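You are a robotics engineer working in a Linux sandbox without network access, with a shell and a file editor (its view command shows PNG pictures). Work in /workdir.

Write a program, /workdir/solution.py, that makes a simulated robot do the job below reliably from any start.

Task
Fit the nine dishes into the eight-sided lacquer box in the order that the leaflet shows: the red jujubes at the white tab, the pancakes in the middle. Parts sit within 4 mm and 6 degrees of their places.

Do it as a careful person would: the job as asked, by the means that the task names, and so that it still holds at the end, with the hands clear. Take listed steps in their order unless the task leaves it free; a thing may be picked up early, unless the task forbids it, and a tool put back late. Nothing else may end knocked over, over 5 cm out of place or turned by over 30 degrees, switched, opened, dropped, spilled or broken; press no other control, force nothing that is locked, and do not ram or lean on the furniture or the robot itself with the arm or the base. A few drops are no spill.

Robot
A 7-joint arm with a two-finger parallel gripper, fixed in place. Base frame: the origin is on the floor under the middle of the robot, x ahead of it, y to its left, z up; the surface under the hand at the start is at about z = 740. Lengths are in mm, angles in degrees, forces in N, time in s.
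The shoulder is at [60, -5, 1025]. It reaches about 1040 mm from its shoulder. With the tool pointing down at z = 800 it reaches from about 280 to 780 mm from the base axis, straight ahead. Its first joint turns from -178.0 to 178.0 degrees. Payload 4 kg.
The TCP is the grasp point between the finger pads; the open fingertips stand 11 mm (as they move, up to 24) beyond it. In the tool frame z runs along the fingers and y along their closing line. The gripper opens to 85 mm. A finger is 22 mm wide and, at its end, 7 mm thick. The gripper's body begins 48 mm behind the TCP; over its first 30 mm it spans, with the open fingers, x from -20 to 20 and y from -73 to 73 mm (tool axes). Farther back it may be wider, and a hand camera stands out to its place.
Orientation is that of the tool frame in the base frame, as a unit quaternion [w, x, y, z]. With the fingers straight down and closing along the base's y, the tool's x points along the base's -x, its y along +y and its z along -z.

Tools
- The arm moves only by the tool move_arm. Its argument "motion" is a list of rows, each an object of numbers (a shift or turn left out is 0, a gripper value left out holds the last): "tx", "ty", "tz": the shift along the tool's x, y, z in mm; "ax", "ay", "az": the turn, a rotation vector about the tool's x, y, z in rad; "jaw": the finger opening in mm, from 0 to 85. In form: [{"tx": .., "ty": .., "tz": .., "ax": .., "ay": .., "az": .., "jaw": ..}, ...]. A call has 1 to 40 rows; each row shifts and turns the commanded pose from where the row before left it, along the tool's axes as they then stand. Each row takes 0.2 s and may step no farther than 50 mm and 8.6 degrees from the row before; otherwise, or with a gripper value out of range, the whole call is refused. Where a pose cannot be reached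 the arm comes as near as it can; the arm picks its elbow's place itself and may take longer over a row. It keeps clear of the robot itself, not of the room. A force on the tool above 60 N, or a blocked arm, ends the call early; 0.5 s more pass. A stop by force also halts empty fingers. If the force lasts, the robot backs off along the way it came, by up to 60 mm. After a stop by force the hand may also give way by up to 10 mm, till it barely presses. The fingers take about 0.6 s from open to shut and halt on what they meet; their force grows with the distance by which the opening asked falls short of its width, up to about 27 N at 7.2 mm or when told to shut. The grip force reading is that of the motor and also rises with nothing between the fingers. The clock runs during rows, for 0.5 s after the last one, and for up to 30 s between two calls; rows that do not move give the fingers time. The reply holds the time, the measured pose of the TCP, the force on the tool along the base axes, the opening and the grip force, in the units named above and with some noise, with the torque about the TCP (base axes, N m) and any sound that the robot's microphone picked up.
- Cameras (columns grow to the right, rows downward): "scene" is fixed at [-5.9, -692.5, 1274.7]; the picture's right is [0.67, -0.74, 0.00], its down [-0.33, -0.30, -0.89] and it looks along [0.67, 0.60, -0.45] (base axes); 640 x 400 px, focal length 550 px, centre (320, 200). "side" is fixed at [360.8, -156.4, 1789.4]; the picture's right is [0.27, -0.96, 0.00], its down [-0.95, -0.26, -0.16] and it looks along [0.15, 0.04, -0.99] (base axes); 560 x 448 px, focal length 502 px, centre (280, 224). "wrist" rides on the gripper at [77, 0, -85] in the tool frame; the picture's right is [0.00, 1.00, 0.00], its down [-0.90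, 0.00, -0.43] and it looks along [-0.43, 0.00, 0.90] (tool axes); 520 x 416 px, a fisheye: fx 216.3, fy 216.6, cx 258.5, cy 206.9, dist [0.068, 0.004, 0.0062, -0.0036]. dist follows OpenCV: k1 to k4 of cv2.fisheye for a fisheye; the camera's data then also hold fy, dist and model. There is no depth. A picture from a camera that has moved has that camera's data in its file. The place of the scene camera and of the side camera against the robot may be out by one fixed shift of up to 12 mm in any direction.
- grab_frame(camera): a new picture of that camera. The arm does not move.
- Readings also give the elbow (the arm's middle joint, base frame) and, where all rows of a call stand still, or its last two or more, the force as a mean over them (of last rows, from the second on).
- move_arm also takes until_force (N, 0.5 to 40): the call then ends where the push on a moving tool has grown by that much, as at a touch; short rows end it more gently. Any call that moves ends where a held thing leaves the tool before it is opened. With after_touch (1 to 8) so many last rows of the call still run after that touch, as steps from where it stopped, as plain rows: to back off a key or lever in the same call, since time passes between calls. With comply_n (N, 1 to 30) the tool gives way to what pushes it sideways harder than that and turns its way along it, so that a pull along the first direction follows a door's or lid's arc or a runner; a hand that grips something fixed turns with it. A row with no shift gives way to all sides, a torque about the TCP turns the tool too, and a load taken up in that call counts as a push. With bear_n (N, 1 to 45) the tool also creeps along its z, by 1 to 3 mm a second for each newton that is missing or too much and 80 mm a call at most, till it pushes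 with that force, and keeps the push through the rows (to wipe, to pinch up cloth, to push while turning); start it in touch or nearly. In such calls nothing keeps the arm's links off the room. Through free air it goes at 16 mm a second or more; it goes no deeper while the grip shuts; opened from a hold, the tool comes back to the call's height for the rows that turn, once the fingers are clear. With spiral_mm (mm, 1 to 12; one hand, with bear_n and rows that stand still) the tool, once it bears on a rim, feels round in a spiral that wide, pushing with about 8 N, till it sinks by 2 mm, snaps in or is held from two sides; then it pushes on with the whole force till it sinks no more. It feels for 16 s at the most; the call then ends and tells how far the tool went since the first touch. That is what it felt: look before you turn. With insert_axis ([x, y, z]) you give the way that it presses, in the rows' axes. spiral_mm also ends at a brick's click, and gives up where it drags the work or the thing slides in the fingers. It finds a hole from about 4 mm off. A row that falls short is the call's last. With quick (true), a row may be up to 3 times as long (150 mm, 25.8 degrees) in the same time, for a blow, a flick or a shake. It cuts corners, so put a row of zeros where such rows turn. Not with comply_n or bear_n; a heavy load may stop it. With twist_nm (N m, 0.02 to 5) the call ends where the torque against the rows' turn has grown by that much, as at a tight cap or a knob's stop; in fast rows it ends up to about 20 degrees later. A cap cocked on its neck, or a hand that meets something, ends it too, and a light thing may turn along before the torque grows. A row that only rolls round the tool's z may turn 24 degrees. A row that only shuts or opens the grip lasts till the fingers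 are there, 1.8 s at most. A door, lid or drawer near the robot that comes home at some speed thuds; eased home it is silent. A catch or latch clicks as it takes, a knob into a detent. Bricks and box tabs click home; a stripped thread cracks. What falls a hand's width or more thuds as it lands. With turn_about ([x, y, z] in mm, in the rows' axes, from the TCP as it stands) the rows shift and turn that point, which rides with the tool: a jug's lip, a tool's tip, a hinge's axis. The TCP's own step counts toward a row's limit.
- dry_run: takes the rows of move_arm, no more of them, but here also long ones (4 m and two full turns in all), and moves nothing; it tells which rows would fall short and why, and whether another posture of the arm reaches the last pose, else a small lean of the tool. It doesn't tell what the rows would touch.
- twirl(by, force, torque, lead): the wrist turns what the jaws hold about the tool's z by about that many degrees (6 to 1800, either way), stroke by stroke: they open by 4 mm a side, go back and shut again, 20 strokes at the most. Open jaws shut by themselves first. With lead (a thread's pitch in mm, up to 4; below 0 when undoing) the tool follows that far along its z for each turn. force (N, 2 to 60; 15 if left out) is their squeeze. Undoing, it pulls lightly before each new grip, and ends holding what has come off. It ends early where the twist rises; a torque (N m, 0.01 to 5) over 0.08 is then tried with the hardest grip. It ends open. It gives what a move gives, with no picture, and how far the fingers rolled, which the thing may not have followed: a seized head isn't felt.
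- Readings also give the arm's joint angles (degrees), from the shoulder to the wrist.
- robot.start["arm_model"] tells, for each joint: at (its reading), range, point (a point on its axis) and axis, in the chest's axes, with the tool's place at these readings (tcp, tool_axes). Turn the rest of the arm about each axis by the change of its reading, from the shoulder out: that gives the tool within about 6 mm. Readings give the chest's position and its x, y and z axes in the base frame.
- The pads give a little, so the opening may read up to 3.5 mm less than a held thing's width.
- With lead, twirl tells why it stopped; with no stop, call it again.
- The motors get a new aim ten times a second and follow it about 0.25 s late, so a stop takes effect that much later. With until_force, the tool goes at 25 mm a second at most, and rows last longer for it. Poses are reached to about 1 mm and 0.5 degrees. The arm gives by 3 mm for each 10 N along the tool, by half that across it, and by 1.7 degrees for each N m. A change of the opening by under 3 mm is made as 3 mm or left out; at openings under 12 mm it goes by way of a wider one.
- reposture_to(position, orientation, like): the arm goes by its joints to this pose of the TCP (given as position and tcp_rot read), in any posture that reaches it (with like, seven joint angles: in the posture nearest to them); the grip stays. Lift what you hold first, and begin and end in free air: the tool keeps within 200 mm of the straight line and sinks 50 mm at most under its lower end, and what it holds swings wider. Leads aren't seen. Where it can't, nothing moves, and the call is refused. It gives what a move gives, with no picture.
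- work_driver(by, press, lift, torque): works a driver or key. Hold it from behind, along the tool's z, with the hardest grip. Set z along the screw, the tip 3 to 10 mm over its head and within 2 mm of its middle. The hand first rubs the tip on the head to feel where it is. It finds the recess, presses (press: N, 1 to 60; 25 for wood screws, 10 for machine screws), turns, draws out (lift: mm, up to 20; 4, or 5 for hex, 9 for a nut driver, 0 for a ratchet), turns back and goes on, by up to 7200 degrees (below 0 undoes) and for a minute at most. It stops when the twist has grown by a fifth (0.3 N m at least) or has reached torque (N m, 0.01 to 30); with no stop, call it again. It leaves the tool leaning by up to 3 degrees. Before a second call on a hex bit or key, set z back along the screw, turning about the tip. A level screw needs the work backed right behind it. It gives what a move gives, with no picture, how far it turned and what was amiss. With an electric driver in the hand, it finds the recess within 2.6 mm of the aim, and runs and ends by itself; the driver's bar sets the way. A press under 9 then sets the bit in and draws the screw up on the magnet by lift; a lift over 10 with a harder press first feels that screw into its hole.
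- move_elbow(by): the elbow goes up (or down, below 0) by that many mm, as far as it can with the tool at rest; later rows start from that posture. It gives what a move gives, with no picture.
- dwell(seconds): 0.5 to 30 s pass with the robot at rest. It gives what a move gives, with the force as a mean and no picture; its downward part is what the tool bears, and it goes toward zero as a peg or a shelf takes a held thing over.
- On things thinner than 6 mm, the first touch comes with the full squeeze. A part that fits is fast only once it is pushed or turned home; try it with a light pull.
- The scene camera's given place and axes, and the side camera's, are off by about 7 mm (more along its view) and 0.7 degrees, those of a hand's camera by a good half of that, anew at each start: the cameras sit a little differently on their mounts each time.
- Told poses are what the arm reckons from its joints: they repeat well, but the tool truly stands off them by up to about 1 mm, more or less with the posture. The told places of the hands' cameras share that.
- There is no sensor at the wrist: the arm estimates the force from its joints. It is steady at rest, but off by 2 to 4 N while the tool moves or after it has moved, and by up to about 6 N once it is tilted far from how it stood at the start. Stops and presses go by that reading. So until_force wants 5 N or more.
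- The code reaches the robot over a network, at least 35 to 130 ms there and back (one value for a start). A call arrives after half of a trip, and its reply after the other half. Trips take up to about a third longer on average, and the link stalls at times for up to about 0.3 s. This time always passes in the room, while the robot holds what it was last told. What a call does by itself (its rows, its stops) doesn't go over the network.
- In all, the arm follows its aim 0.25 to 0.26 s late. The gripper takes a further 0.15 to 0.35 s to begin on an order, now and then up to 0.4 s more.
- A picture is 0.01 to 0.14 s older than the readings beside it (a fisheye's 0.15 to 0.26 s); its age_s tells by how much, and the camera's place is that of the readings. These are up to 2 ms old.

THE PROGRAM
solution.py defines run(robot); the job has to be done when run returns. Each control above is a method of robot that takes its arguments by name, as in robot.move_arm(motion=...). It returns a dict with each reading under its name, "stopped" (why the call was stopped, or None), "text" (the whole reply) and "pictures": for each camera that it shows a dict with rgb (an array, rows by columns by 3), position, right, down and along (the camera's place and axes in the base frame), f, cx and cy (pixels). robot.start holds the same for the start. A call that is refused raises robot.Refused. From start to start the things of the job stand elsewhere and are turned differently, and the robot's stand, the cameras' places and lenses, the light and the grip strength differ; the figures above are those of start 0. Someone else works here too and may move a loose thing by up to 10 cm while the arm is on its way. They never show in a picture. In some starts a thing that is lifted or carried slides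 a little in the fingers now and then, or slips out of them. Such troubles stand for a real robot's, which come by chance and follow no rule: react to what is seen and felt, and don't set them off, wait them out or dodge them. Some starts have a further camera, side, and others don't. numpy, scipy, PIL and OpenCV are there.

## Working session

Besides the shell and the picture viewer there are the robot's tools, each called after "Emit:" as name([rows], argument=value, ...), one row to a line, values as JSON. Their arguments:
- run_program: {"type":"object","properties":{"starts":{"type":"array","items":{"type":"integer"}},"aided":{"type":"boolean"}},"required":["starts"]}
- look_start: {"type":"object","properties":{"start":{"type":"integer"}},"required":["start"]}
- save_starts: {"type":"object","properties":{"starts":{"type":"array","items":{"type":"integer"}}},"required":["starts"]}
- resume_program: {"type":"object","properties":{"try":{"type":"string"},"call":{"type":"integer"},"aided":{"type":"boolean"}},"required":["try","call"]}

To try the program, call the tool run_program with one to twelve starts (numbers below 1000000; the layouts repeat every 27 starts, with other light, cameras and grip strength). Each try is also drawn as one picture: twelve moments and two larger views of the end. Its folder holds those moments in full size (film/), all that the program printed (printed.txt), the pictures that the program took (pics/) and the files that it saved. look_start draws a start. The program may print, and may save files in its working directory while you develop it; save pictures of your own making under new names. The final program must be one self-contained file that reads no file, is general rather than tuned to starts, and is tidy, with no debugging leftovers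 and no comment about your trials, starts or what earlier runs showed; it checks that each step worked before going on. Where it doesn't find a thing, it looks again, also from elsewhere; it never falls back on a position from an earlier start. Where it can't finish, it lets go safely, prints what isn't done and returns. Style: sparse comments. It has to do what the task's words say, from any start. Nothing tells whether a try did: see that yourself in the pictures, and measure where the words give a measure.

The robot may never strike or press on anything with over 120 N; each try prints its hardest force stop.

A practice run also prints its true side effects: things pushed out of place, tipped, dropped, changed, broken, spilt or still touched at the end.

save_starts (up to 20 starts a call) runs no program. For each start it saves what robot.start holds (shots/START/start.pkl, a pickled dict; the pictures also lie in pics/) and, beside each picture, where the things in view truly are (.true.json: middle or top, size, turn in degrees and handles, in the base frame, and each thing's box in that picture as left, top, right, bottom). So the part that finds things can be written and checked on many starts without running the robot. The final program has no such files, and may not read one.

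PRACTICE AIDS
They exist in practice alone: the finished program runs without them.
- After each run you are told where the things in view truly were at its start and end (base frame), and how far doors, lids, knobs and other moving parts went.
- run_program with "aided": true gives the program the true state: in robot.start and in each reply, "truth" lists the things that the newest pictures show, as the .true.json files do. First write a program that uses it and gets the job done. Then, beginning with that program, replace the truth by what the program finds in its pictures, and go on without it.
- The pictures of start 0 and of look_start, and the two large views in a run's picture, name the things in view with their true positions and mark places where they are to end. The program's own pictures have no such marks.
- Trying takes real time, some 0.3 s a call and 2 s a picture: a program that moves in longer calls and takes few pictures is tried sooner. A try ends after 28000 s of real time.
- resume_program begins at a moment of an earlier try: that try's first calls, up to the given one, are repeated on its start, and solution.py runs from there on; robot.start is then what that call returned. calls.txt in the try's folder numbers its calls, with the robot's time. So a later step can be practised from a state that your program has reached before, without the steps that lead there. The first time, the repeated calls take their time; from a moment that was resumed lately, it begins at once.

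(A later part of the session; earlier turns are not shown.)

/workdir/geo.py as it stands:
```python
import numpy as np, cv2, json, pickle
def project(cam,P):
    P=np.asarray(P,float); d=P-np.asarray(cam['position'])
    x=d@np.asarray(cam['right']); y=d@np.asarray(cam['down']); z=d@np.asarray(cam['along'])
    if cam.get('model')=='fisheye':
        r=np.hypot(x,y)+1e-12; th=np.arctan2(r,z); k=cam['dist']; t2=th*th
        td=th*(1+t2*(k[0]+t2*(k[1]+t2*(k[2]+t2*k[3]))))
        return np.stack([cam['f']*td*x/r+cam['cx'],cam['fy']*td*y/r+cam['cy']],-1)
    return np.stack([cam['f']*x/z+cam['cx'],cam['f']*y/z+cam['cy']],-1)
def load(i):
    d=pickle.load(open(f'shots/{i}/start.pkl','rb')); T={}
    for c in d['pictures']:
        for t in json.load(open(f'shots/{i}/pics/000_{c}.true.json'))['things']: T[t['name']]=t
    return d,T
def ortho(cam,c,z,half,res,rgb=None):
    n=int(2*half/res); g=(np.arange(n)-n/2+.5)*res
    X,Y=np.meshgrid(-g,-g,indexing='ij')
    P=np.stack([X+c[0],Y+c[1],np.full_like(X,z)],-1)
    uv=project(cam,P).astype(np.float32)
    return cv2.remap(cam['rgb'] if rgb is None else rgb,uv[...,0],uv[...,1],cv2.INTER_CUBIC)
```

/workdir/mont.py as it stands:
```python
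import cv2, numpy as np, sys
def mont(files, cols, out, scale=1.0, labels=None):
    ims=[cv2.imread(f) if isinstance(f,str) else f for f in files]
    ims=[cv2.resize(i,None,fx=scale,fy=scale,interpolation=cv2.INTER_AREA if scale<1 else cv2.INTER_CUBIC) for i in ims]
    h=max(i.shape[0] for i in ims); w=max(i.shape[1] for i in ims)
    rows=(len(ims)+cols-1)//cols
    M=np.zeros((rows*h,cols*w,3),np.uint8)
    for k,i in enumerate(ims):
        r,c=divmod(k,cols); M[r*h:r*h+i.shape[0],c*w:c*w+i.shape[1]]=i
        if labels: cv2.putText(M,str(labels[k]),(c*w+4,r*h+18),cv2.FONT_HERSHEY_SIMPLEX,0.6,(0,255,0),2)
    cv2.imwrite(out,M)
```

View /workdir/v/a.png

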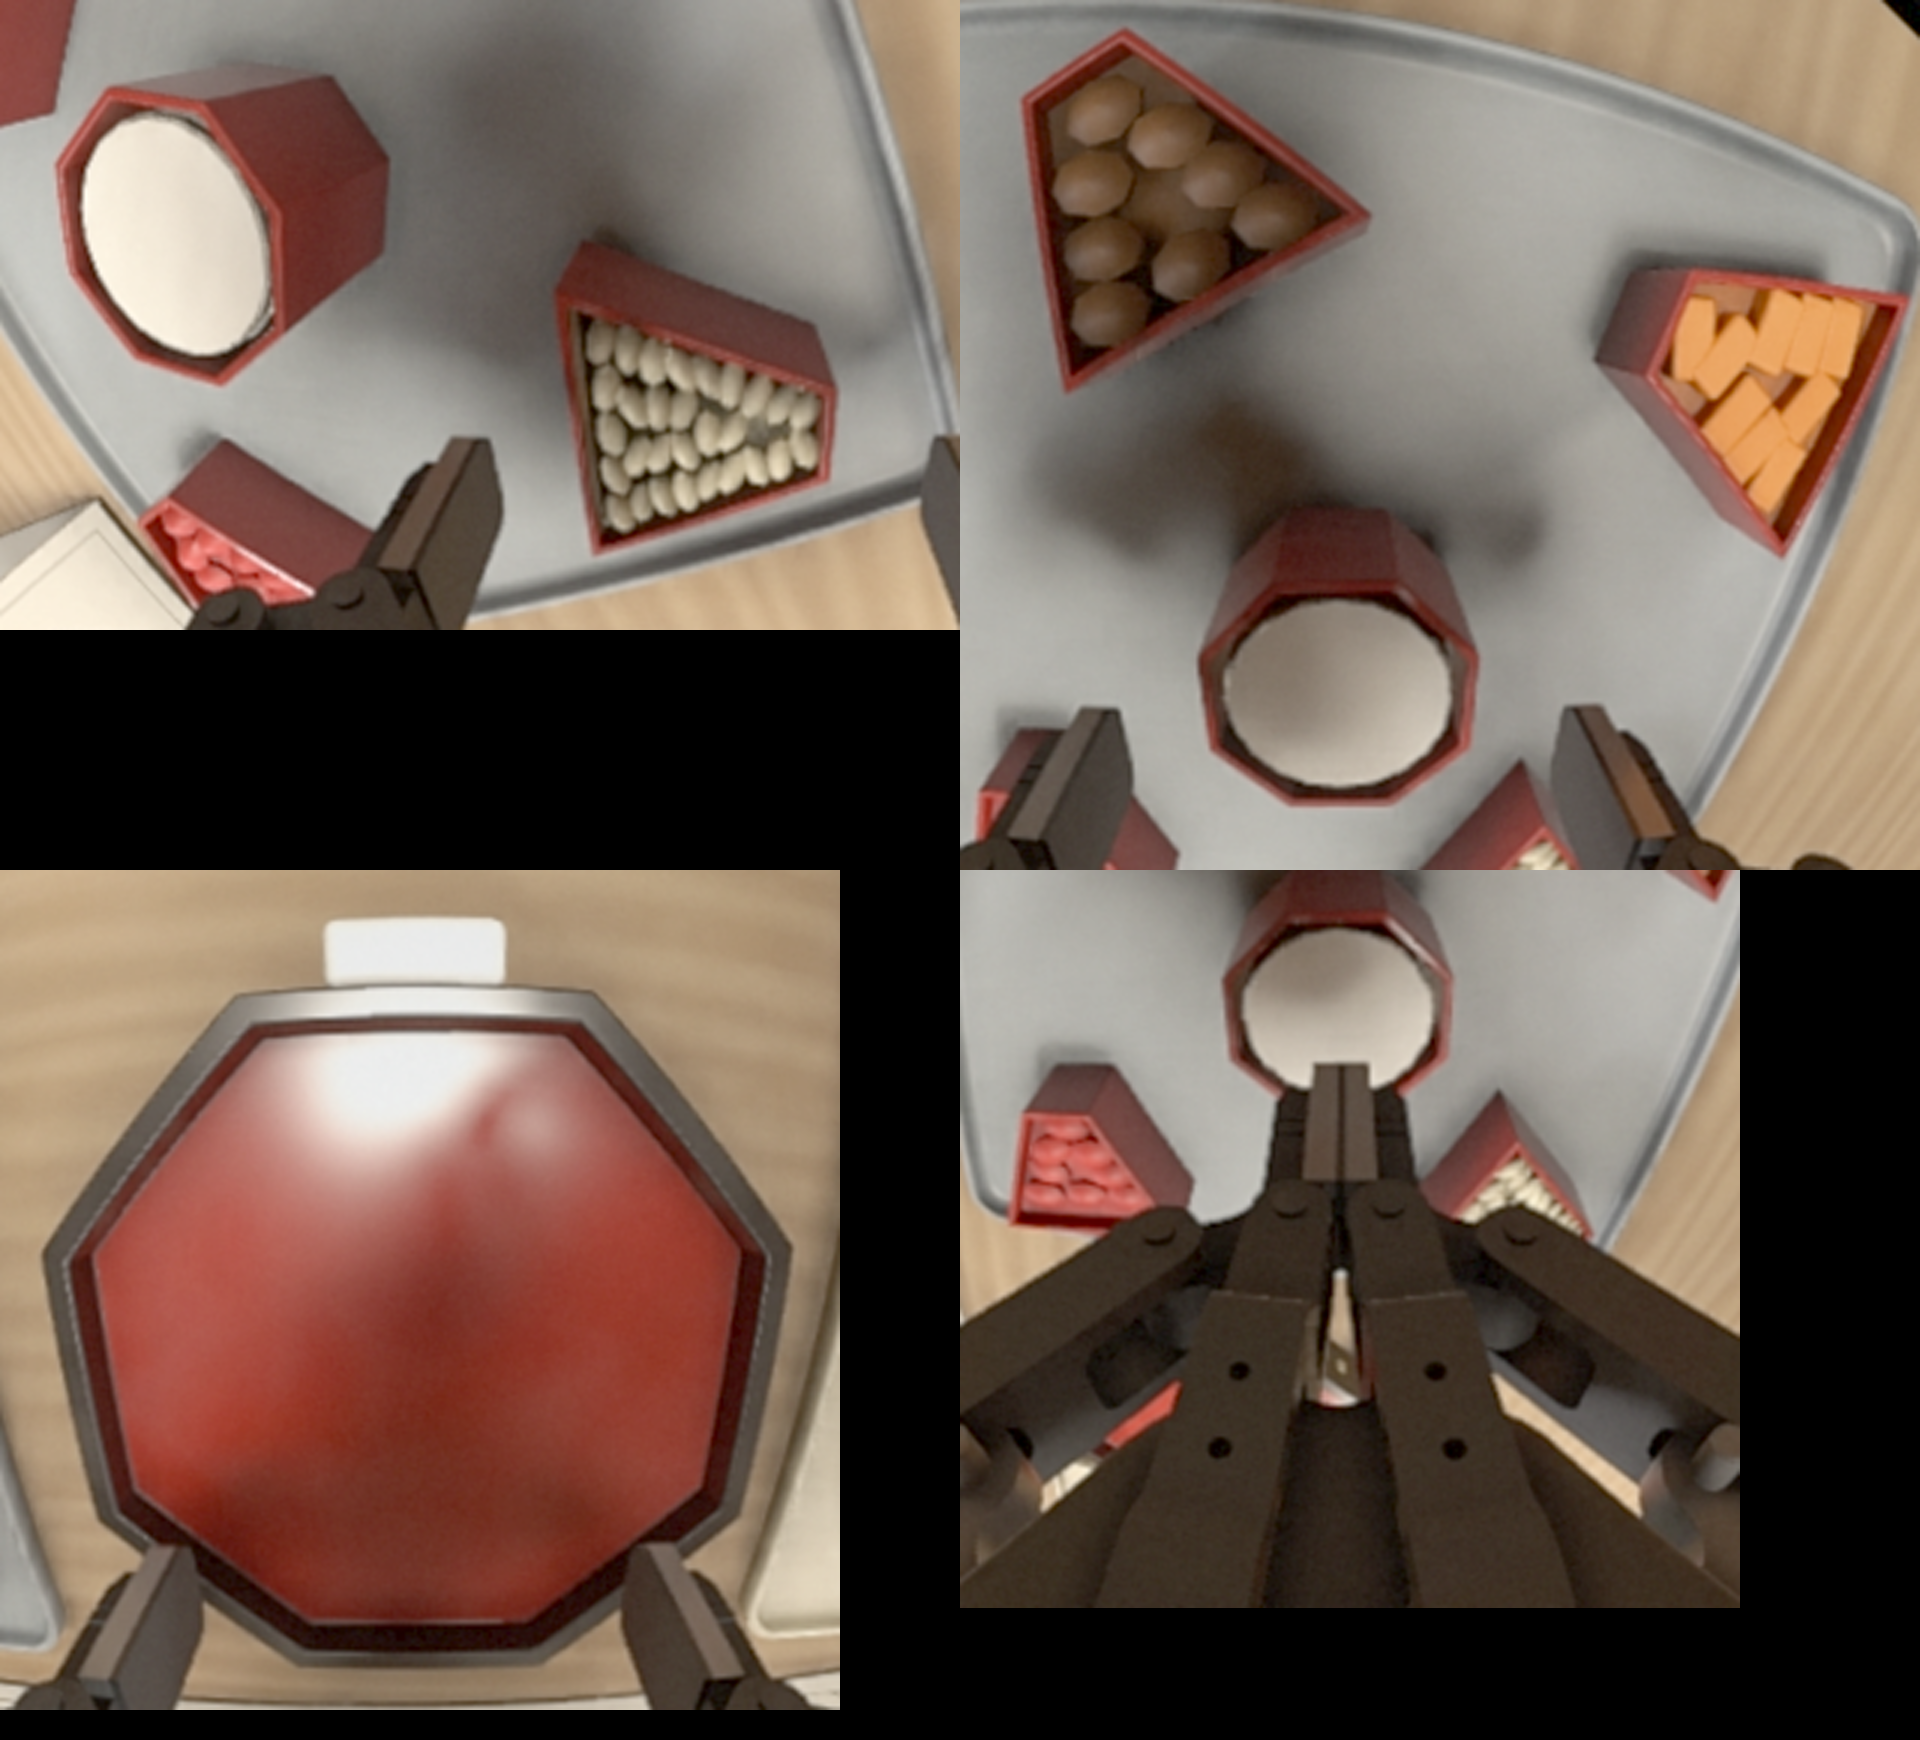

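```bash
cd /workdir; cat > dims.py <<'E'
from geo import *
import glob
from scipy.spatial.transform import Rotation as Rot
from scipy.optimize import least_squares
from scipy.ndimage import map_coordinates
from mont import mont
d,T=load(27)
cams=[]
for n in [4,6,9,11,14,16,19,22,25,27,31]:
    c=json.load(open(f'runs/004_start27/pics/{n:03d}_wrist.json')); c['rgb']=cv2.imread(f'runs/004_start27/pics/{n:03d}_wrist.png')[...,::-1].astype(float)
    cams.append(c)
def corr(c,h):
    R=np.array([c['right'],c['down'],c['along']]).T
    R2=R@Rot.from_rotvec(np.radians(h[3:6])).as_matrix()
    o=dict(c); o['position']=np.array(c['position'])+R@h[:3]; o['right'],o['down'],o['along']=R2.T
    o['f']=c['f']*(1+h[6]/100); o['fy']=c['fy']*(1+h[6]/100)
    return o
def octa(a): 
    t=np.radians(22.5+45*np.arange(8)); return a/np.cos(np.pi/8)*np.stack([np.cos(t),np.sin(t)],1)
def trap(wl,ws,L): return np.array([[-wl/2,-L/2],[wl/2,-L/2],[ws/2,L/2],[-ws/2,L/2]])
names=[n for n in T if 'dish' in n]
x0=np.r_[np.zeros(7),[71,25,56,776,744, 29.5,790, 95.5,766,89.5,745,740]]
poses=[[*T[n]['centre'][:2],T[n]['yaw']] for n in names]+[[630-0+8,-43,-90]]
x0=np.r_[x0,np.ravel(poses)]
def place(poly,pose,z):
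    a=np.radians(pose[2]); R=np.array([[np.cos(a),-np.sin(a)],[np.sin(a),np.cos(a)]])
    return np.c_[poly@R.T+pose[:2],np.full(len(poly),z)]
def edges(x,k):
    pose=x[19+3*k:22+3*k]; g=x[7:19]
    if k==len(names): return place(octa(g[7]),pose,g[8]),place(octa(g[7]),pose,g[11]),place(octa(g[9]),pose,g[10]),place(octa(g[9]),pose,g[8])
    if 'panc' in names[k]: return place(octa(g[5]),pose,g[6]),place(octa(g[5]),pose,g[4])
    t=trap(*g[:3])*[1,SG]
    if SG<0: t=t[::-1]
    return place(t,pose,g[3]),place(t,pose,g[4])
SG=-1
def draw(x):
    ims=[]
    for c in [cams[i] for i in (1,3,5,9)]:
        cc=corr(c,x[:7]); im=cv2.resize((255*(c['rgb'][...,::-1]/255)**.6).astype(np.uint8),None,fx=2,fy=2,interpolation=cv2.INTER_CUBIC)
        for k in range(len(names)+1):
            for P in edges(x,k):
                for i in range(len(P)):
                    for u in project(cc,np.linspace(P[i],P[(i+1)%len(P)],12)): 
                        if abs(u).max()<1000: cv2.circle(im,(int((u[0]*2+.5)*16),int((u[1]*2+.5)*16)),12,(0,255,0),-1,cv2.LINE_AA,4)
        ims.append(im)
    mont(ims,2,'v/a.png')
if __name__=='__main__': draw(x0)
E
python3 dims.py
```

```text
(no output)
```

View /workdir/v/a.png

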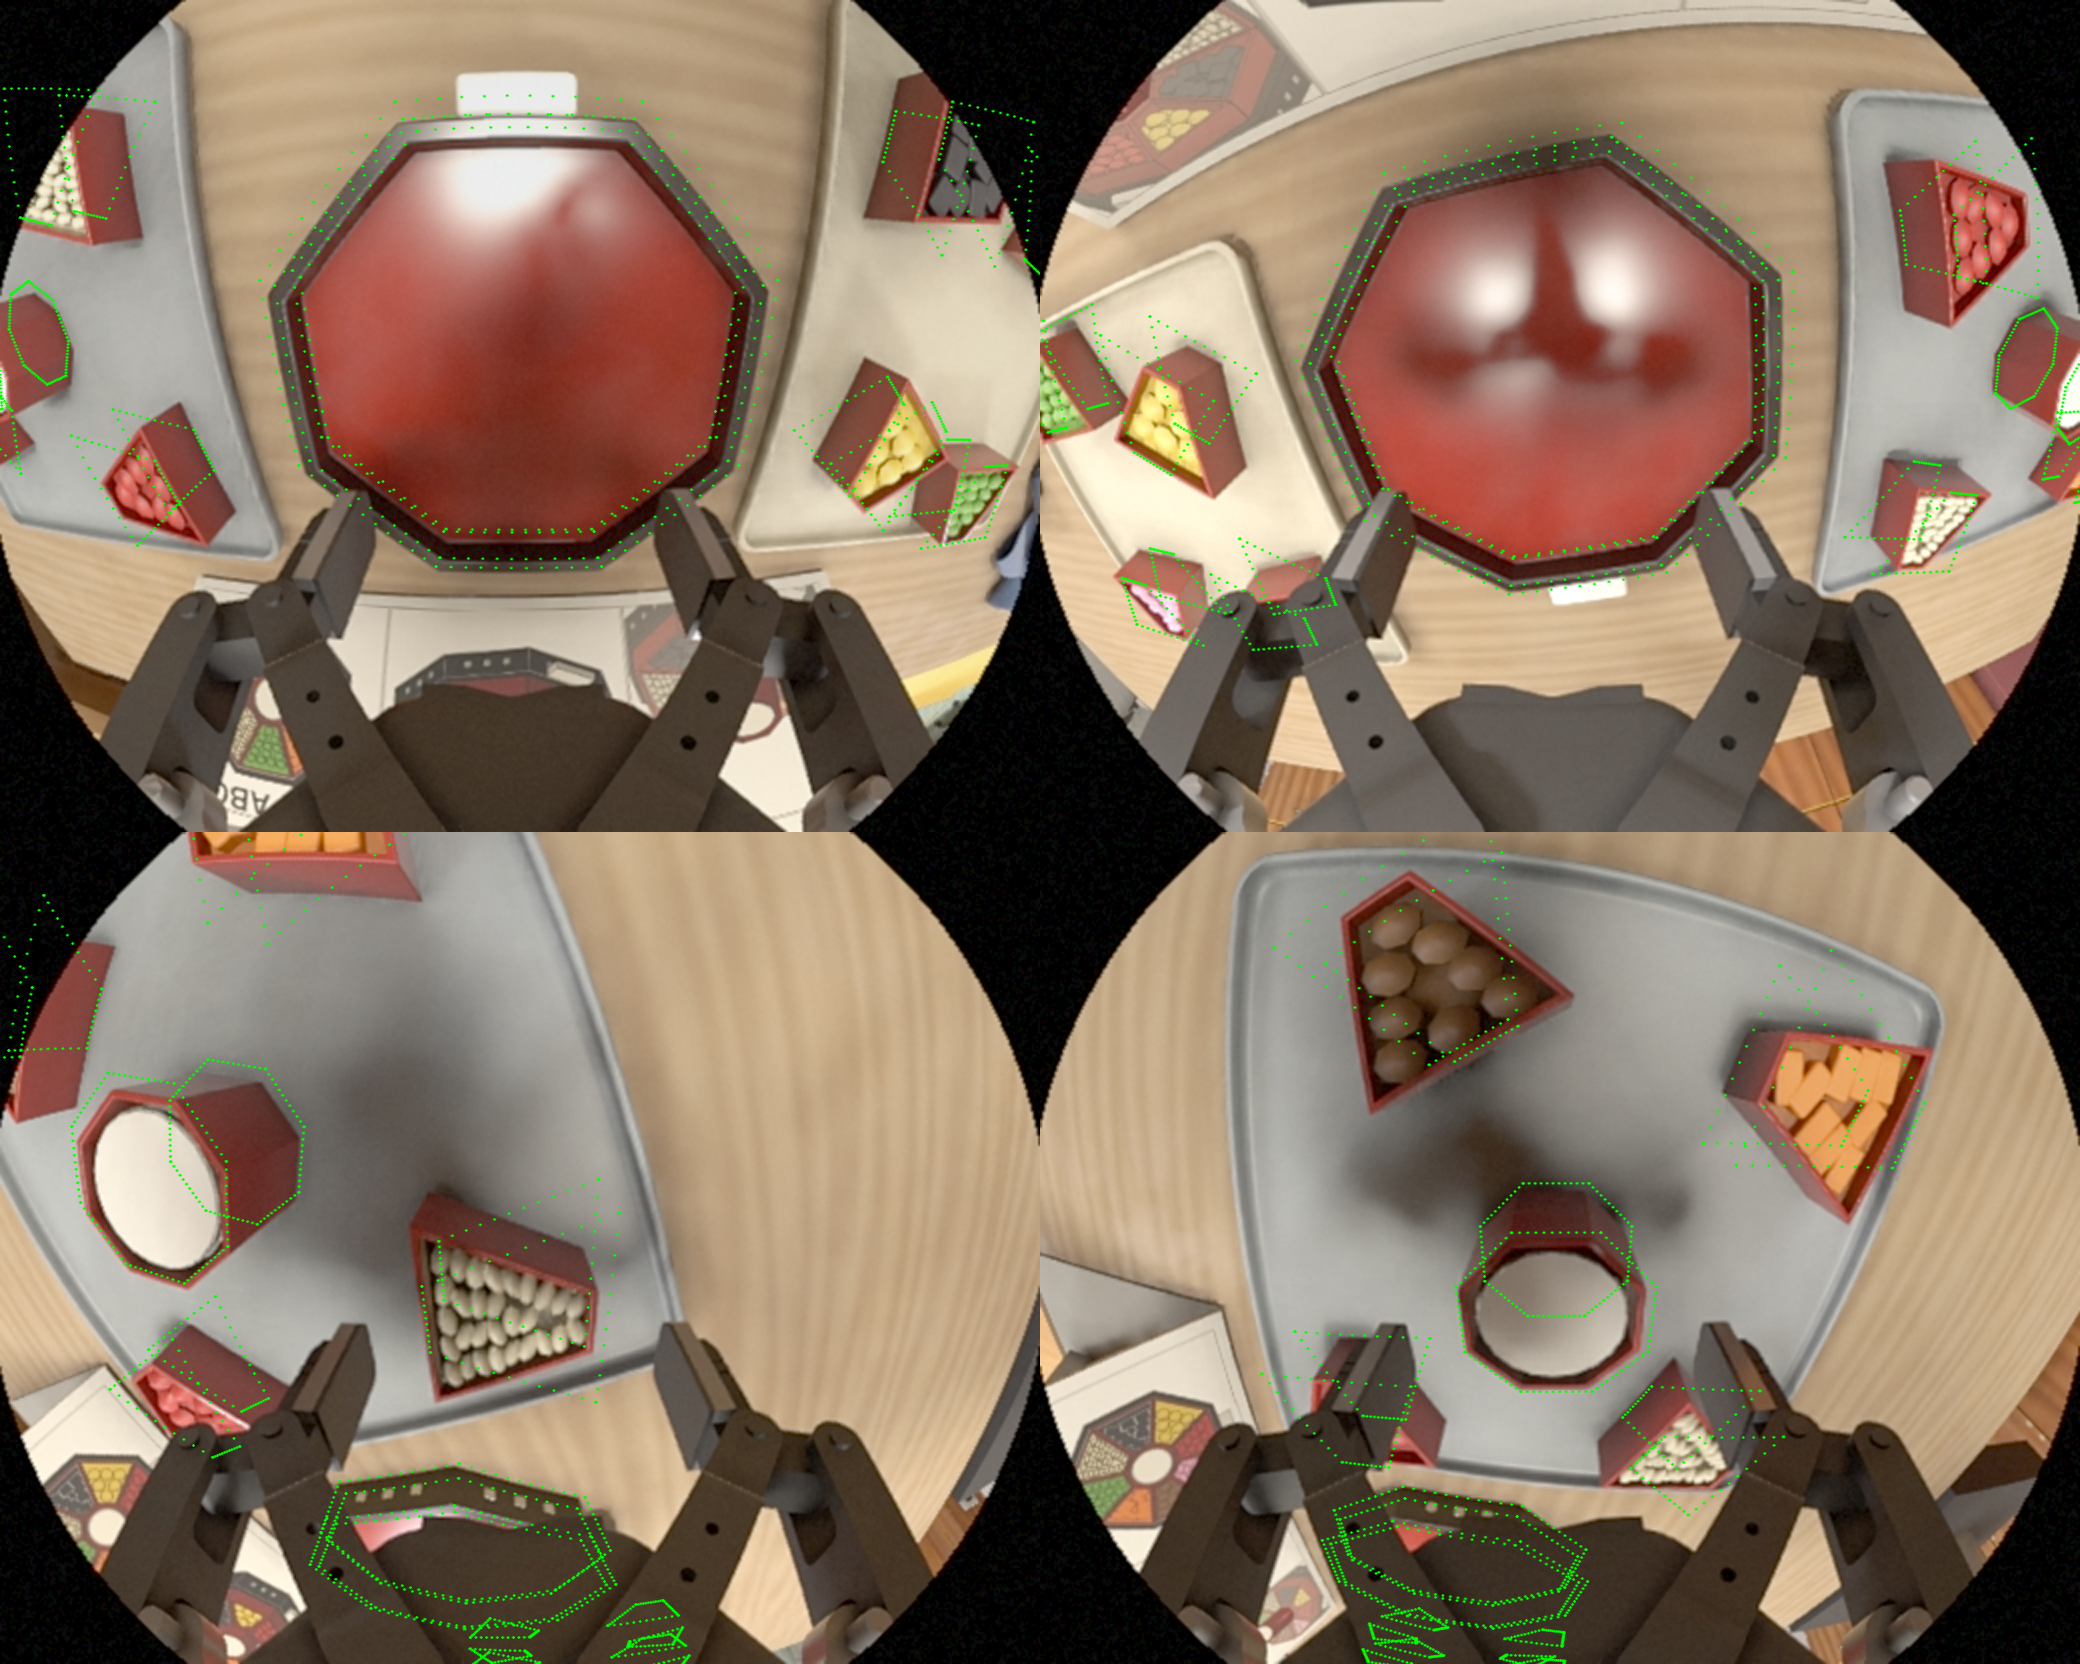

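```bash
cd /workdir; sed -i 's/^SG=-1/SG=1/' dims.py; cat > dims2.py <<'E'
from dims import *
def samples(x,k,cc):
    E=edges(x,k); out=[]; C=cc['position']
    top=E[0]; n=len(top)
    def facing(P,i):
        e=P[(i+1)%n]-P[i]; nr=np.array([e[1],-e[0],0]); return nr@(C-P[i])/np.linalg.norm(nr)/np.linalg.norm(C-P[i])
    for i in range(n):
        f=facing(top,i)
        if f<-0.02: out.append((0,i,0,(i+1)%n,1))
        elif f>0.1: out.append((1,i,1,(i+1)%n,1))
        g=facing(top,(i-1)%n)
        if f>0.05 and g<-0.05: out.append((0,i,1,i,1))
        if f<-0.05 and g>0.05: out.append((1,i,0,i,1))
        if k==len(names):
            f=facing(E[2],i)
            if f<-0.1: out.append((2,i,2,(i+1)%n,-1)); out.append((3,i,3,(i+1)%n,2))
            elif f>0.05: out.append((3,i,3,(i+1)%n,-1))
    return out
x=x0.copy()
L=[np.log(c['rgb']+8) for c in cams]
for it,W in enumerate([9,7,5,4,3,3,2.5,2.5]):
    obs=[]
    for ci,c in enumerate(cams):
        cc=corr(c,x[:7])
        for k in range(len(names)+1):
            E=edges(x,k)
            for (a,i,b,j,pol) in samples(x,k,cc):
                t=np.linspace(.12,.88,7)[:,None]; P=E[a][i]*(1-t)+E[b][j]*t
                u=project(cc,P); tg=project(cc,P+(E[b][j]-E[a][i])*1e-3)-u; tg/=np.linalg.norm(tg,axis=1)[:,None]
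                nr=np.c_[-tg[:,1],tg[:,0]]
                ok=(np.hypot(u[:,0]-260,u[:,1]-208)<235)&(u[:,1]>12)&((u[:,1]<235)|((abs(u[:,0]-260)<62)&(u[:,1]<330)))
                if not ok.any(): continue
                s=np.arange(-W-1,W+1.01,.25); Q=u[:,None]+s[None,:,None]*nr[:,None]
                ch=1 if pol==1 else 0
                pr=map_coordinates(c['rgb'][...,ch],[Q[...,1],Q[...,0]],order=3,prefilter=True,mode='nearest')
                g=(pr[:,4:]-pr[:,:-4])*(1 if pol in(1,2) else -1); ss=s[2:-2]
                if pol==2: g=np.abs(g)
                m=g.argmax(1)
                for q in range(7):
                    if ok[q] and 0<m[q]<len(ss)-1 and g[q,m[q]]>(8 if pol!=2 else 4):
                        y0,y1,y2=g[q,m[q]-1:m[q]+2]; o=ss[m[q]]+.25*.5*(y0-y2)/(y0-2*y1+y2)
                        obs.append((ci,k,a,i,b,j,t[q,0],*(u[q]+o*nr[q]),*nr[q],pol))
    O=np.array(obs); I=O[:,:6].astype(int)
    def res(x):
        V=np.zeros((len(names)+1,4,8,3))
        for k in range(len(names)+1):
            for a,P in enumerate(edges(x,k)): V[k,a,:len(P)]=P
        P=V[I[:,1],I[:,2],I[:,3]]*(1-O[:,6:7])+V[I[:,1],I[:,4],I[:,5]]*O[:,6:7]
        r=np.zeros(len(O))
        for ci,c in enumerate(cams):
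            m=I[:,0]==ci; r[m]=((project(corr(c,x[:7]),P[m])-O[m,7:9])*O[m,9:11]).sum(1)
        w=np.full(len(x),0.01); w[6]=1; w[7:19]=0.05 if it>2 else 5; w[18]=50
        return np.r_[r,(x-x0)*w]
    s=least_squares(res,x,loss='cauchy',f_scale=max(.3,W/6)); x=s.x
    r=s.fun[:len(O)]; print(it,len(O),np.median(abs(r)).round(3),x[:19].round(2))
print(np.round(x[19:].reshape(-1,3)-x0[19:].reshape(-1,3),2))
for ci in range(len(cams)): print(ci,np.median(abs(r[I[:,0]==ci])).round(2),end=';')
draw(x)
E
python3 dims2.py
```

```text
0 2036 0.613 [ 6.2000e-01 -1.2100e+00 -4.2600e+00  1.4000e-01 -1.0000e-02  1.6000e-01
 -2.8000e-01  6.9670e+01  2.5200e+01  5.5130e+01  7.7578e+02  7.4562e+02
  2.9200e+01  7.9030e+02  9.3840e+01  7.6938e+02  9.2990e+01  7.4638e+02
  7.4000e+02]
1 2102 0.556 [ 4.6000e-01 -1.1000e+00 -4.8200e+00  1.7000e-01  2.0000e-02  1.6000e-01
 -1.9000e-01  6.9820e+01  2.5470e+01  5.5320e+01  7.7586e+02  7.4577e+02
  2.9160e+01  7.9074e+02  9.3930e+01  7.6946e+02  9.3260e+01  7.4620e+02
  7.4000e+02]
2 2082 0.492 [ 5.7000e-01 -1.4300e+00 -4.4800e+00  1.7000e-01  3.0000e-02  1.2000e-01
 -1.4000e-01  6.9960e+01  2.5080e+01  5.5410e+01  7.7524e+02  7.4517e+02
  2.9260e+01  7.9002e+02  9.4440e+01  7.6776e+02  9.4000e+01  7.4507e+02
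  7.4000e+02]
3 2058 0.437 [ 6.2000e-01 -1.6100e+00 -4.4400e+00  1.7000e-01  3.0000e-02  9.0000e-02
 -1.0000e-01  6.9930e+01  2.5130e+01  5.5470e+01  7.7499e+02  7.4492e+02
  2.9280e+01  7.8980e+02  9.4760e+01  7.6686e+02  9.4500e+01  7.4487e+02
  7.4000e+02]
4 2028 0.396 [ 8.2000e-01 -2.0800e+00 -4.2700e+00  1.7000e-01  1.0000e-02  1.0000e-02
 -3.0000e-02  6.9970e+01  2.5050e+01  5.5600e+01  7.7435e+02  7.4434e+02
  2.9370e+01  7.8908e+02  9.5490e+01  7.6497e+02  9.5330e+01  7.4332e+02
  7.4000e+02]
5 2018 0.392 [ 8.4000e-01 -2.1000e+00 -4.2400e+00  1.8000e-01  1.0000e-02 -0.0000e+00
 -5.0000e-02  6.9950e+01  2.5140e+01  5.5640e+01  7.7429e+02  7.4430e+02
  2.9370e+01  7.8904e+02  9.5560e+01  7.6480e+02  9.5420e+01  7.4317e+02
  7.4000e+02]
6 1985 0.369 [ 8.3000e-01 -2.3900e+00 -3.9500e+00  1.4000e-01  1.0000e-02 -5.0000e-02
 -1.4000e-01  6.9910e+01  2.5000e+01  5.5670e+01  7.7417e+02  7.4421e+02
  2.9380e+01  7.8880e+02  9.5650e+01  7.6449e+02  9.5530e+01  7.4302e+02
  7.4000e+02]
7 1964 0.364 [ 8.4000e-01 -2.4100e+00 -3.9100e+00  1.4000e-01  1.0000e-02 -6.0000e-02
 -1.6000e-01  6.9900e+01  2.4850e+01  5.5680e+01  7.7426e+02  7.4420e+02
  2.9380e+01  7.8880e+02  9.5680e+01  7.6446e+02  9.5560e+01  7.4302e+02
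  7.4000e+02]
[[ 1.45  0.22 -0.44]
 [-1.22  0.75  1.64]
 [-1.04 -0.86  0.47]
 [ 1.34 -0.55  0.9 ]
 [-2.05  0.82 -0.84]
 [ 2.06 -1.84  0.18]
 [ 2.76 -0.84  0.57]
 [-1.49 -1.6   0.17]
 [ 1.46  0.01  0.38]
 [ 1.31  0.23  0.5 ]]
0 0.25;1 0.49;2 0.55;3 0.41;4 0.34;5 0.41;6 0.48;7 0.23;8 0.27;9 1.16;10 0.22;
```

```bash
cd /workdir; python3 - <<'E'
from geo import *
for i in range(27):
    d,T=load(i); out=[]
    for n,t in T.items():
        if 'dish' in n or 'box' in n:
            v=np.array(t['centre'][:2])-[60,0]; r=np.linalg.norm(v); az=np.degrees(np.arctan2(v[1],v[0]))
            ang=abs((t['yaw']+90-az+90)%180-90)
            if r>700: out.append(f"{n[:4]} r={r:.0f} a={ang:.0f}")
    W=[t['name'][:4] for t in json.load(open(f'shots/{i}/pics/000_wrist.true.json'))['things']]
    D=np.array([t['centre'][:2] for n,t in T.items() if 'dish' in n]); M=np.linalg.norm(D[:,None]-D,axis=2)+1e3*np.eye(9)
    print(i,out,'mind',M.min().round(),'eigh' in W,len(W))
d,T=load(0); m=d['arm_model']; P=np.array(m['point']); print(np.linalg.norm(P[3]-P[1]),np.linalg.norm(P[5]-P[3]),np.linalg.norm(P[5]-m['tcp']))
E
```

```text
0 ['waln r=740 a=17'] mind 99.0 True 11
1 ['gink r=758 a=62'] mind 116.0 True 11
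2 ['juju r=759 a=66', 'gink r=762 a=75', 'waln r=818 a=41', 'panc r=710 a=32'] mind 116.0 True 11
3 ['gink r=750 a=86', 'waln r=703 a=5'] mind 116.0 True 11
4 ['ches r=706 a=52', 'gink r=761 a=74', 'waln r=758 a=32'] mind 97.0 True 11
5 ['juju r=724 a=64', 'gink r=737 a=33', 'waln r=765 a=19'] mind 100.0 True 11
6 ['gink r=729 a=46'] mind 91.0 True 12
7 ['ches r=706 a=52', 'gink r=737 a=6', 'waln r=738 a=45'] mind 102.0 True 11
8 ['gink r=716 a=13'] mind 115.0 True 12
9 ['gink r=737 a=34'] mind 116.0 True 11
10 ['gink r=706 a=44', 'waln r=709 a=29'] mind 116.0 True 11
11 ['gink r=714 a=13', 'waln r=707 a=40'] mind 103.0 True 11
12 ['gink r=742 a=71'] mind 101.0 True 11
13 ['juju r=720 a=74', 'ches r=706 a=52', 'gink r=765 a=32', 'waln r=767 a=25'] mind 106.0 True 10
14 ['juju r=718 a=54', 'gink r=745 a=38', 'waln r=784 a=27'] mind 102.0 True 11
15 ['ches r=722 a=56', 'gink r=798 a=86', 'waln r=735 a=30'] mind 116.0 True 11
16 ['gink r=740 a=53', 'waln r=713 a=31'] mind 116.0 True 11
17 ['gink r=740 a=85'] mind 99.0 True 11
18 ['gink r=735 a=14'] mind 116.0 True 11
19 ['gink r=714 a=8', 'waln r=714 a=79'] mind 116.0 True 11
20 ['gink r=708 a=11'] mind 116.0 True 11
21 ['gink r=708 a=11'] mind 103.0 True 11
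22 ['gink r=711 a=9'] mind 101.0 True 11
23 ['juju r=719 a=47', 'gink r=711 a=2', 'pers r=717 a=42', 'waln r=814 a=34', 'panc r=708 a=53'] mind 106.0 True 11
24 [] mind 86.0 True 11
25 [] mind 98.0 True 11
26 ['waln r=742 a=30'] mind 116.0 True 11
420.715889882947 314.43442877649386 309.50008077543373
```

```bash
cd /workdir; cat > solution.py <<'E'
import numpy as np, time, pickle
from scipy.spatial.transform import Rotation as Rot
def qR(q): return Rot.from_quat([q[1],q[2],q[3],q[0]]).as_matrix()
def down(yaw,pitch=0,roll=0):
    c,s=np.cos(np.radians(yaw)),np.sin(np.radians(yaw))
    return np.array([[c,s,0],[s,-c,0],[0,0,-1.]])@Rot.from_euler('YX',[pitch,roll],degrees=True).as_matrix()
def wrap(a): return (a+180)%360-180
SH=np.array([60,0,1025.])
def az(p): return np.degrees(np.arctan2(p[1],p[0]-60))
def tip(w): return 24.3-56.9+np.sqrt(57.15**2-(w/2-5.3)**2)
ORDER=['jujube','chestnut','sesame sweet','pine nut','ginkgo nut','persimmon','walnut','rice puff','pancake']
def run(robot):
    st=robot.start; T={}; LOG=[]
    def upd(r):
        for t in r.get('truth') or []: T[t['name']]=t
    upd(st)
    S={'r':st}; R0=qR(st['tcp_rot']); y=np.degrees(np.arctan2(R0[1,0],R0[0,0]))
    j7=st['joint angles'][6]; S['yaw']=y+360*round((j7+az(st['position'])-y)/360); S['tilt']=(0,0)
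    def go(p,yaw,tilt=(0,0),jaw=None,step=40,still=2,tag='',**kw):
        p=np.array(p,float); p0=np.array(S['r']['position']); Rc=qR(S['r']['tcp_rot'])
        a0=np.array([S['yaw'],*S['tilt']]); a1=np.array([yaw,*tilt])
        n=int(max(1,np.ceil(np.linalg.norm(p-p0)/step),np.ceil(np.linalg.norm(a1-a0)/7.8)))
        rows=[];d=(p-p0)/n
        for i in range(n):
            Rn=down(*(a0+(a1-a0)*(i+1)/n)); t=Rc.T@d; rv=Rot.from_matrix(Rc.T@Rn).as_rotvec()
            r=dict(tx=t[0],ty=t[1],tz=t[2],ax=rv[0],ay=rv[1],az=rv[2])
            if jaw is not None: r['jaw']=jaw
            rows.append({k:float(v) for k,v in r.items()}); Rc=Rn
        rows+=[{'tx':0}]*still
        for i in range(0,len(rows),40): r=robot.move_arm(motion=rows[i:i+40],**kw)
        S.update(r=r,yaw=yaw,tilt=tilt)
        e=Rot.from_matrix(down(*a1).T@qR(r['tcp_rot'])).as_rotvec(degrees=True)
        print(tag,p.round(1),np.round(a1),'err',np.round(np.array(r['position'])-p,1),np.round(e,1),np.round(r['joint angles']).astype(int)[[2,3,6]],r['stopped'],r['wrist_force'],r['width'],r['grasp_force'],[l for l in r['text'].split('\n') if 'sound' in l or 'hear' in l])
        return r
    def jaw(w):
        r=robot.move_arm(motion=[{'jaw':w},{'tx':0},{'tx':0}]); S['r']=r; print(' jaw',w,r['width'],r['grasp_force'],r['wrist_force']); return r
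    def shot(tag):
        r=robot.grab_frame(camera='wrist'); upd(r)
        LOG.append(dict(tag=tag,cam=r['pictures']['wrist'],truth=dict(T),state={k:S['r'][k] for k in ('position','tcp_rot','width','joint angles')}))
        pickle.dump(LOG[-1],open(f'rec_{len(LOG):03d}.pkl','wb'))
    def near(yaw,p): return az(p)+wrap(yaw-az(p))
    def box():
        t=T['eight-sided lacquer box']; a=np.radians(t['yaw']); return np.array(t['centre'][:2])+8*np.array([-np.sin(a),np.cos(a)]),t['yaw']
    b,by=box(); A=az(b); u=np.array([np.cos(np.radians(A)),np.sin(np.radians(A))]); v=np.array([-u[1],u[0]])
    sg=np.sign(S['yaw']-A)
    for s in (1,0,-1):
        go([*(b-40*u+s*230*v*(-sg)),980],A+sg*150); shot('survey')
    for yaw,z,tl in ((150,880,0),(90,840,0),(45,900,-20),(0,850,0),(-45,880,20),(-90,840,0),(-150,880,0)):
        Y=A+sg*yaw; R=down(Y,tl); p=np.array([*b,755])-R[:,0]*30-R[:,2]*(z-755)
        go(p,Y,(tl,0),tag='cal'); shot('cal')
    for k,n in enumerate(ORDER):
        t=T[n+' dish']; c=np.array(t['centre'][:2]); top=t['foot_top_z'][1]
        b,by=box(); sy=by+45*k; a=np.radians(sy); rad=np.array([np.sin(a),-np.cos(a)])
        opts=[(max(abs(wrap(t['yaw']+f-az(c))),abs(wrap(sy+f-az(b)))),f) for f in (0,180)]
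        f=min(opts)[1]; gy=near(t['yaw']+f,c); py=near(sy+f,b)
        if k==8: gy=near(t['yaw']+45*round((az(c)+90-t['yaw'])/45),c); py=near(by+45*round((gy-by)/45),b)
        go([*c,870],gy,jaw=85,tag=n); shot('hover '+n)
        t=T[n+' dish']; c=np.array(t['centre'][:2])
        go([*c,top+30],gy,jaw=74); shot('pre '+n)
        depth=8.5 if k<8 else 12; w=56 if k<8 else 59
        zg=top-depth+tip(w)
        go([*c,zg],gy,step=15); go([*c,zg],gy); shot('at '+n)
        jaw(0); shot('grip '+n)
        go([*c,zg+20],gy,step=15); shot('lift '+n)
        go([*c,zg+55],gy,step=20,still=0)
        q=b+rad*(59.5 if k<8 else 0)
        go([*q,zg+55],py,step=30); shot('over '+n); print('   ',T[n+' dish'])
        b,by=box(); q=b+rad*(59.5 if k<8 else 0)
        go([*q,zg+38],py,step=15); go([*q,zg+38],py); shot('low '+n)
        go([*q,zg-5],py,step=3,until_force=6,tag='PLACE'); shot('down '+n)
        jaw(64); shot('open '+n)
        go([*q,zg+60],py,step=15); shot('after '+n); print('   ',T[n+' dish'], T['eight-sided lacquer box'])
    for yaw in (0,90,150):
        Y=A+yaw*np.sign(py-A); R=down(Y); go(np.array([*b,850])-R[:,0]*40,Y,jaw=85); shot('end')
E
```

```text
(no output)
```

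Emit:
run_program(starts=[25], aided=true)

```text
start 25: the program ran to its end; ended at 264 s after 233 calls; force stops 0; side effects: none; picture: runs/005_start25/film.png
truly, at the start (base frame, mm): eight-sided lacquer box middle [602.0, -1.0, 753.0], turned -97.0 degrees; jujube dish middle [653.0, -201.0, 760.0], turned -165.0 degrees; chestnut dish middle [668.0, 197.0, 760.0], turned -125.0 degrees; sesame sweet dish middle [532.0, 197.0, 760.0], turned -10.0 degrees; pine nut dish middle [494.0, -216.0, 760.0], turned 75.0 degrees; ginkgo nut dish middle [668.0, 313.0, 760.0], turned -70.0 degrees; persimmon dish middle [510.0, -385.0, 760.0], turned -95.0 degrees; walnut dish middle [679.0, -309.0, 760.0], turned -78.0 degrees; rice puff dish middle [532.0, 313.0, 760.0], turned 80.0 degrees; pancake dish middle [582.0, -293.0, 767.0], turned -75.0 degrees; cream feast tray middle [600.0, 255.0, 746.0], turned -90.0 degrees
truly, at the end (base frame, mm): eight-sided lacquer box middle [602.0, -1.0, 753.0], turned -97.0 degrees; jujube dish middle [551.0, 6.0, 768.0], turned -97.0 degrees; chestnut dish middle [564.0, -39.0, 768.0], turned -52.0 degrees; sesame sweet dish middle [602.0, -61.0, 768.0], turned -7.0 degrees; pine nut dish middle [646.0, -49.0, 768.0], turned 38.0 degrees; ginkgo nut dish middle [669.0, -10.0, 768.0], turned 83.0 degrees; persimmon dish middle [657.0, 34.0, 768.0], turned 128.0 degrees; walnut dish middle [618.0, 57.0, 768.0], turned 173.0 degrees; rice puff dish middle [573.0, 44.0, 768.0], turned -142.0 degrees; pancake dish middle [610.0, -2.0, 775.0], turned -97.0 degrees; platter leaflet middle [870.0, 44.0, 873.0], turned -92.0 degrees; grey feast tray middle [582.0, -293.0, 746.0], turned -85.0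 degrees; cream feast tray middle [600.0, 255.0, 746.0], turned -90.0 degrees
52.0, 784.0]} {'name': 'eight-sided lacquer box', 'centre': [602.0, -1.0, 753.0], 'size': [191.0, 207.0, 26.0], 'yaw': -97.0, 'tilt': 0, 'foot_top_z': [740.0, 766.0]}
pancake [ 582. -293.  870.] [60.  0.  0.] err [-0.3 -0.6  0.8] [-0.  -0.2  0.3] [15 67 97] None [-0.4, 1.1, -1.3] 85.0 0.1 []
 [ 582. -293.  820.] [60.  0.  0.] err [ 0.5  0.5 -0.3] [ 0.  -0.3 -0.3] [14 70 98] None [0.3, 1.1, 0.5] 73.8 0.1 []
 [ 582.  -293.   797.2] [60.  0.  0.] err [-0.2  0.1 -0.5] [-0.1  0.4  0.2] [13 71 98] None [-0.5, 0.5, 2.2] 73.8 0.1 []
 [ 582.  -293.   797.2] [60.  0.  0.] err [0.  0.2 0.9] [-0.1 -0.2 -0.4] [13 71 98] None [0.3, 1.5, 1.2] 73.8 0.0 []
 jaw 0 58.8 25.8 [-0.2, 1.6, 1.5]
 [ 582.  -293.   817.2] [60.  0.  0.] err [ 0.3 -0.4 -1. ] [0.4 0.2 0.2] [13 69 97] None [-1.2, 0.3, -1.2] 58.8 26.0 []
 [ 582.  -293.   852.2] [60.  0.  0.] err [-0.7  0.4  0.3] [ 0.  -0.3  0.2] [14 68 96] None [-0.2, 1.2, -2.8] 58.8 25.6 []
 [609.9  -2.  852.2] [38.  0.  0.] err [ 0.2 -0.3  1.1] [-0.1  0.3 -0.3] [20 81 51] None [0.4, 0.7, -0.2] 58.8 26.3 []
    {'name': 'pancake dish', 'centre': [611.0, -3.0, 822.0], 'size': [59.0, 59.0, 46.0], 'yaw': -97.0, 'tilt': 1, 'foot_top_z': [799.0, 846.0]}
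 [609.9  -2.  835.2] [38.  0.  0.] err [-0.5 -0.6  0. ] [-0.  -0.3  0.2] [20 81 50] None [0.1, 0.7, -1.1] 58.8 25.9 []
 [609.9  -2.  835.2] [38.  0.  0.] err [ 0.3 -0.   0.1] [0.2 0.2 0.2] [19 82 51] None [-0.2, 1.8, -1.2] 58.8 25.5 []
PLACE [609.9  -2.  792.2] [38.  0.  0.] err [-0.1  0.4 14.1] [ 0.  -0.4 -0.3] [20 83 52] stopped in row 12: the force on the tool changed by as much as was asked; the commanded pose now lies on the row's line, as far along as the tool got [-0.7, 0.4, 0.3] 58.8 26.0 []
 jaw 64 64.4 0.1 [-0.5, 0.3, 0.5]
 [609.9  -2.  857.2] [38.  0.  0.] err [-0.1 -0.4 -0.5] [-0.3  0.4  0.2] [20 81 50] None [0.7, 0.4, 0.0] 64.4 0.0 []
    {'name': 'pancake dish', 'centre': [610.0, -2.0, 775.0], 'size': [59.0, 59.0, 46.0], 'yaw': -97.0, 'tilt': 0, 'foot_top_z': [752.0, 798.0]} {'name': 'eight-sided lacquer box', 'centre': [602.0, -1.0, 753.0], 'size': [191.0, 207.0, 26.0], 'yaw': -97.0, 'tilt': 0, 'foot_top_z': [740.0, 766.0]}
 [569.9  -1.8 850. ] [-0.  0.  0.] err [0.5 0.  0.3] [-0.  -0.1 -0.1] [30 90 20] None [0.7, 0.7, -2.4] 85.0 0.1 []
 [609.8 -42.  850. ] [90.  0.  0.] err [-0.1  0.7 -0.2] [-0.  -0.2  0.2] [ 7 80 98] None [-0.8, 1.9, -2.0] 85.0 0.0 []
 [644.5 -22.1 850. ] [150.   0.   0.] err [-0.1  0.1  0.2] [-0.1  0.1 -0.1] [ -8  71 148] None [-1.3, 0.9, -0.4] 85.0 0.0 []
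```

```bash
cd /workdir; ls runs/005_start25 | head -5; grep -A1 -E "PLACE|jaw 0" runs/005_start25/printed.txt | cut -c1-200 | sed 's/the force on the tool changed.*got//' | head -60; python3 - <<'E'
import pickle,glob
from mont import mont
R=[pickle.load(open(f,'rb')) for f in sorted(glob.glob('runs/005_start25/rec_*.pkl'))]
print(len(R))
sel=[r for r in R if ('sesame' in r['tag'] or 'rice' in r['tag'] or 'panc' in r['tag']) and r['tag'].split()[0] in('lift','low','down','after')]
mont([r['cam']['rgb'][...,::-1].copy() for r in sel],4,'v/a.png',1,[r['tag'] for r in sel])
E
```

```text
calls.txt
film
film.png
pics
printed.txt
 jaw 0 56.0 25.8 [-0.8, 0.2, 0.0]
 [ 653.  -201.   807.3] [15.  0.  0.] err [-0.8 -0.2 -1.1] [0.2 0.  0.1] [28 63 49] None [-0.9, 1.8, -1.2] 56.0 25.8 []
--
PLACE [550.9   5.3 782.3] [83.  0.  0.] err [ 0.2  0.1 13.4] [-0.1  0.1 -0.4] [11 97 92] stopped in row 13: the force on the tool changed by as much as was asked; the commanded pose now lies on the ro
 jaw 64 64.0 0.1 [-0.7, 0.3, 0.7]
--
 jaw 0 56.0 25.4 [-0.2, 0.9, 0.8]
 [668.  197.  807.3] [55.  0.  0.] err [-0.3  0.4  0.1] [-0.1 -0.1 -0. ] [18 58 46] None [0.1, -1.0, -2.1] 56.0 26.7 []
--
PLACE [563.1 -38.6 782.3] [128.   0.   0.] err [ 0.4  0.2 22.6] [-0.1 -0.2  0.3] [  0  93 132] stopped in row 10: the force on the tool changed by as much as was asked; the commanded pose now lies on 
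 jaw 64 64.0 0.2 [0.2, 1.2, 1.1]
--
 jaw 0 56.0 25.7 [-0.3, 0.1, 1.4]
 [532.  197.  807.3] [-10.   0.   0.] err [-0.8 -0.3 -0. ] [0.1 0.1 0.1] [33 93 -8] None [-1.0, -1.2, -2.4] 56.0 25.8 []
--
PLACE [602.7 -61.  782.3] [-7.  0.  0.] err [ 0.3  0.9 13.8] [-0.  -0.1 -0. ] [32 84 22] stopped in row 12: the force on the tool changed by as much as was asked; the commanded pose now lies on the ro
 jaw 64 64.0 0.1 [-2.1, -0.1, 0.6]
--
 jaw 0 56.0 25.9 [-0.7, -0.1, 4.4]
 [ 494.  -216.   807.3] [75.  0.  0.] err [-0.4 -0.7 -0.3] [-0.2  0.1  0.1] [ 11  98 111] None [0.7, 1.4, -3.6] 56.0 25.8 []
--
PLACE [646.6 -48.9 782.3] [38.  0.  0.] err [ 0.1  1.1 13.8] [ 0.1  0.1 -0.1] [22 74 57] stopped in row 13: the force on the tool changed by as much as was asked; the commanded pose now lies on the ro
 jaw 64 64.0 0.1 [-1.7, -0.6, 0.8]
--
 jaw 0 56.0 26.3 [-1.2, 0.8, 1.7]
 [668.  313.  807.3] [110.   0.   0.] err [0.  0.1 0.1] [-0.3  0.4  0. ] [ 7 42 86] None [-1.8, -0.9, -1.0] 56.0 25.3 []
--
PLACE [669.   -9.2 782.3] [-97.   0.   0.] err [-0.4  0.  13. ] [ 0.   0.  -0.4] [ 47  69 -69] stopped in row 13: the force on the tool changed by as much as was asked; the commanded pose now lies on 
 jaw 64 64.0 0.1 [-0.7, 0.0, 1.9]
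--
 jaw 0 56.0 26.0 [0.3, 2.1, 0.0]
 [ 510.  -385.   807.3] [85.  0.  0.] err [0.  0.4 0.2] [ 0.2 -0.  -0.1] [  5  72 128] None [-0.1, 2.0, -0.3] 56.0 26.1 []
--
PLACE [656.8  34.7 782.3] [-52.   0.   0.] err [ 0.1 -0.6 13. ] [0.2 0.1 0.1] [ 38  72 -32] stopped in row 14: the force on the tool changed by as much as was asked; the commanded pose now lies on the
 jaw 64 64.0 0.0 [-0.8, 0.7, 1.1]
--
 jaw 0 56.0 25.4 [-0.9, 0.7, 1.1]
 [ 679.  -309.   807.3] [102.   0.   0.] err [ 0.1 -0.8  0.1] [-0.1 -0.3  0.1] [  5  38 130] None [-1.0, 0.1, -0.2] 56.0 25.8 []
--
PLACE [617.2  57.1 782.3] [-7.  0.  0.] err [ 0.5  0.2 13.1] [ 0.3 -0.2  0.1] [30 81  8] stopped in row 13: the force on the tool changed by as much as was asked; the commanded pose now lies on the ro
 jaw 64 64.0 0.1 [0.3, 0.0, 0.2]
--
 jaw 0 56.0 25.7 [-0.1, -1.0, 0.4]
 [532.  313.  807.3] [-100.    0.    0.] err [ 0.1 -0.4 -0.2] [-0.2 -0.5  0.1] [  53   80 -100] None [-0.4, 0.0, -2.2] 56.0 25.3 []
--
PLACE [573.3  44.9 782.3] [38.  0.  0.] err [-0.1 -0.7 13.7] [ 0.1 -0.4  0.1] [19 91 48] stopped in row 13: the force on the tool changed by as much as was asked; the commanded pose now lies on the ro
 jaw 64 64.0 0.1 [-0.5, 1.9, 3.0]
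--
 jaw 0 58.8 25.8 [-0.2, 1.6, 1.5]
 [ 582.  -293.   817.2] [60.  0.  0.] err [ 0.3 -0.4 -1. ] [0.4 0.2 0.2] [13 69 97] None [-1.2, 0.3, -1.2] 58.8 26.0 []
--
PLACE [609.9  -2.  792.2] [38.  0.  0.] err [-0.1  0.4 14.1] [ 0.  -0.4 -0.3] [20 83 52] stopped in row 12: the force on the tool changed by as much as was asked; the commanded pose now lies on the ro
 jaw 64 64.4 0.1 [-0.5, 0.3, 0.5]
103
```

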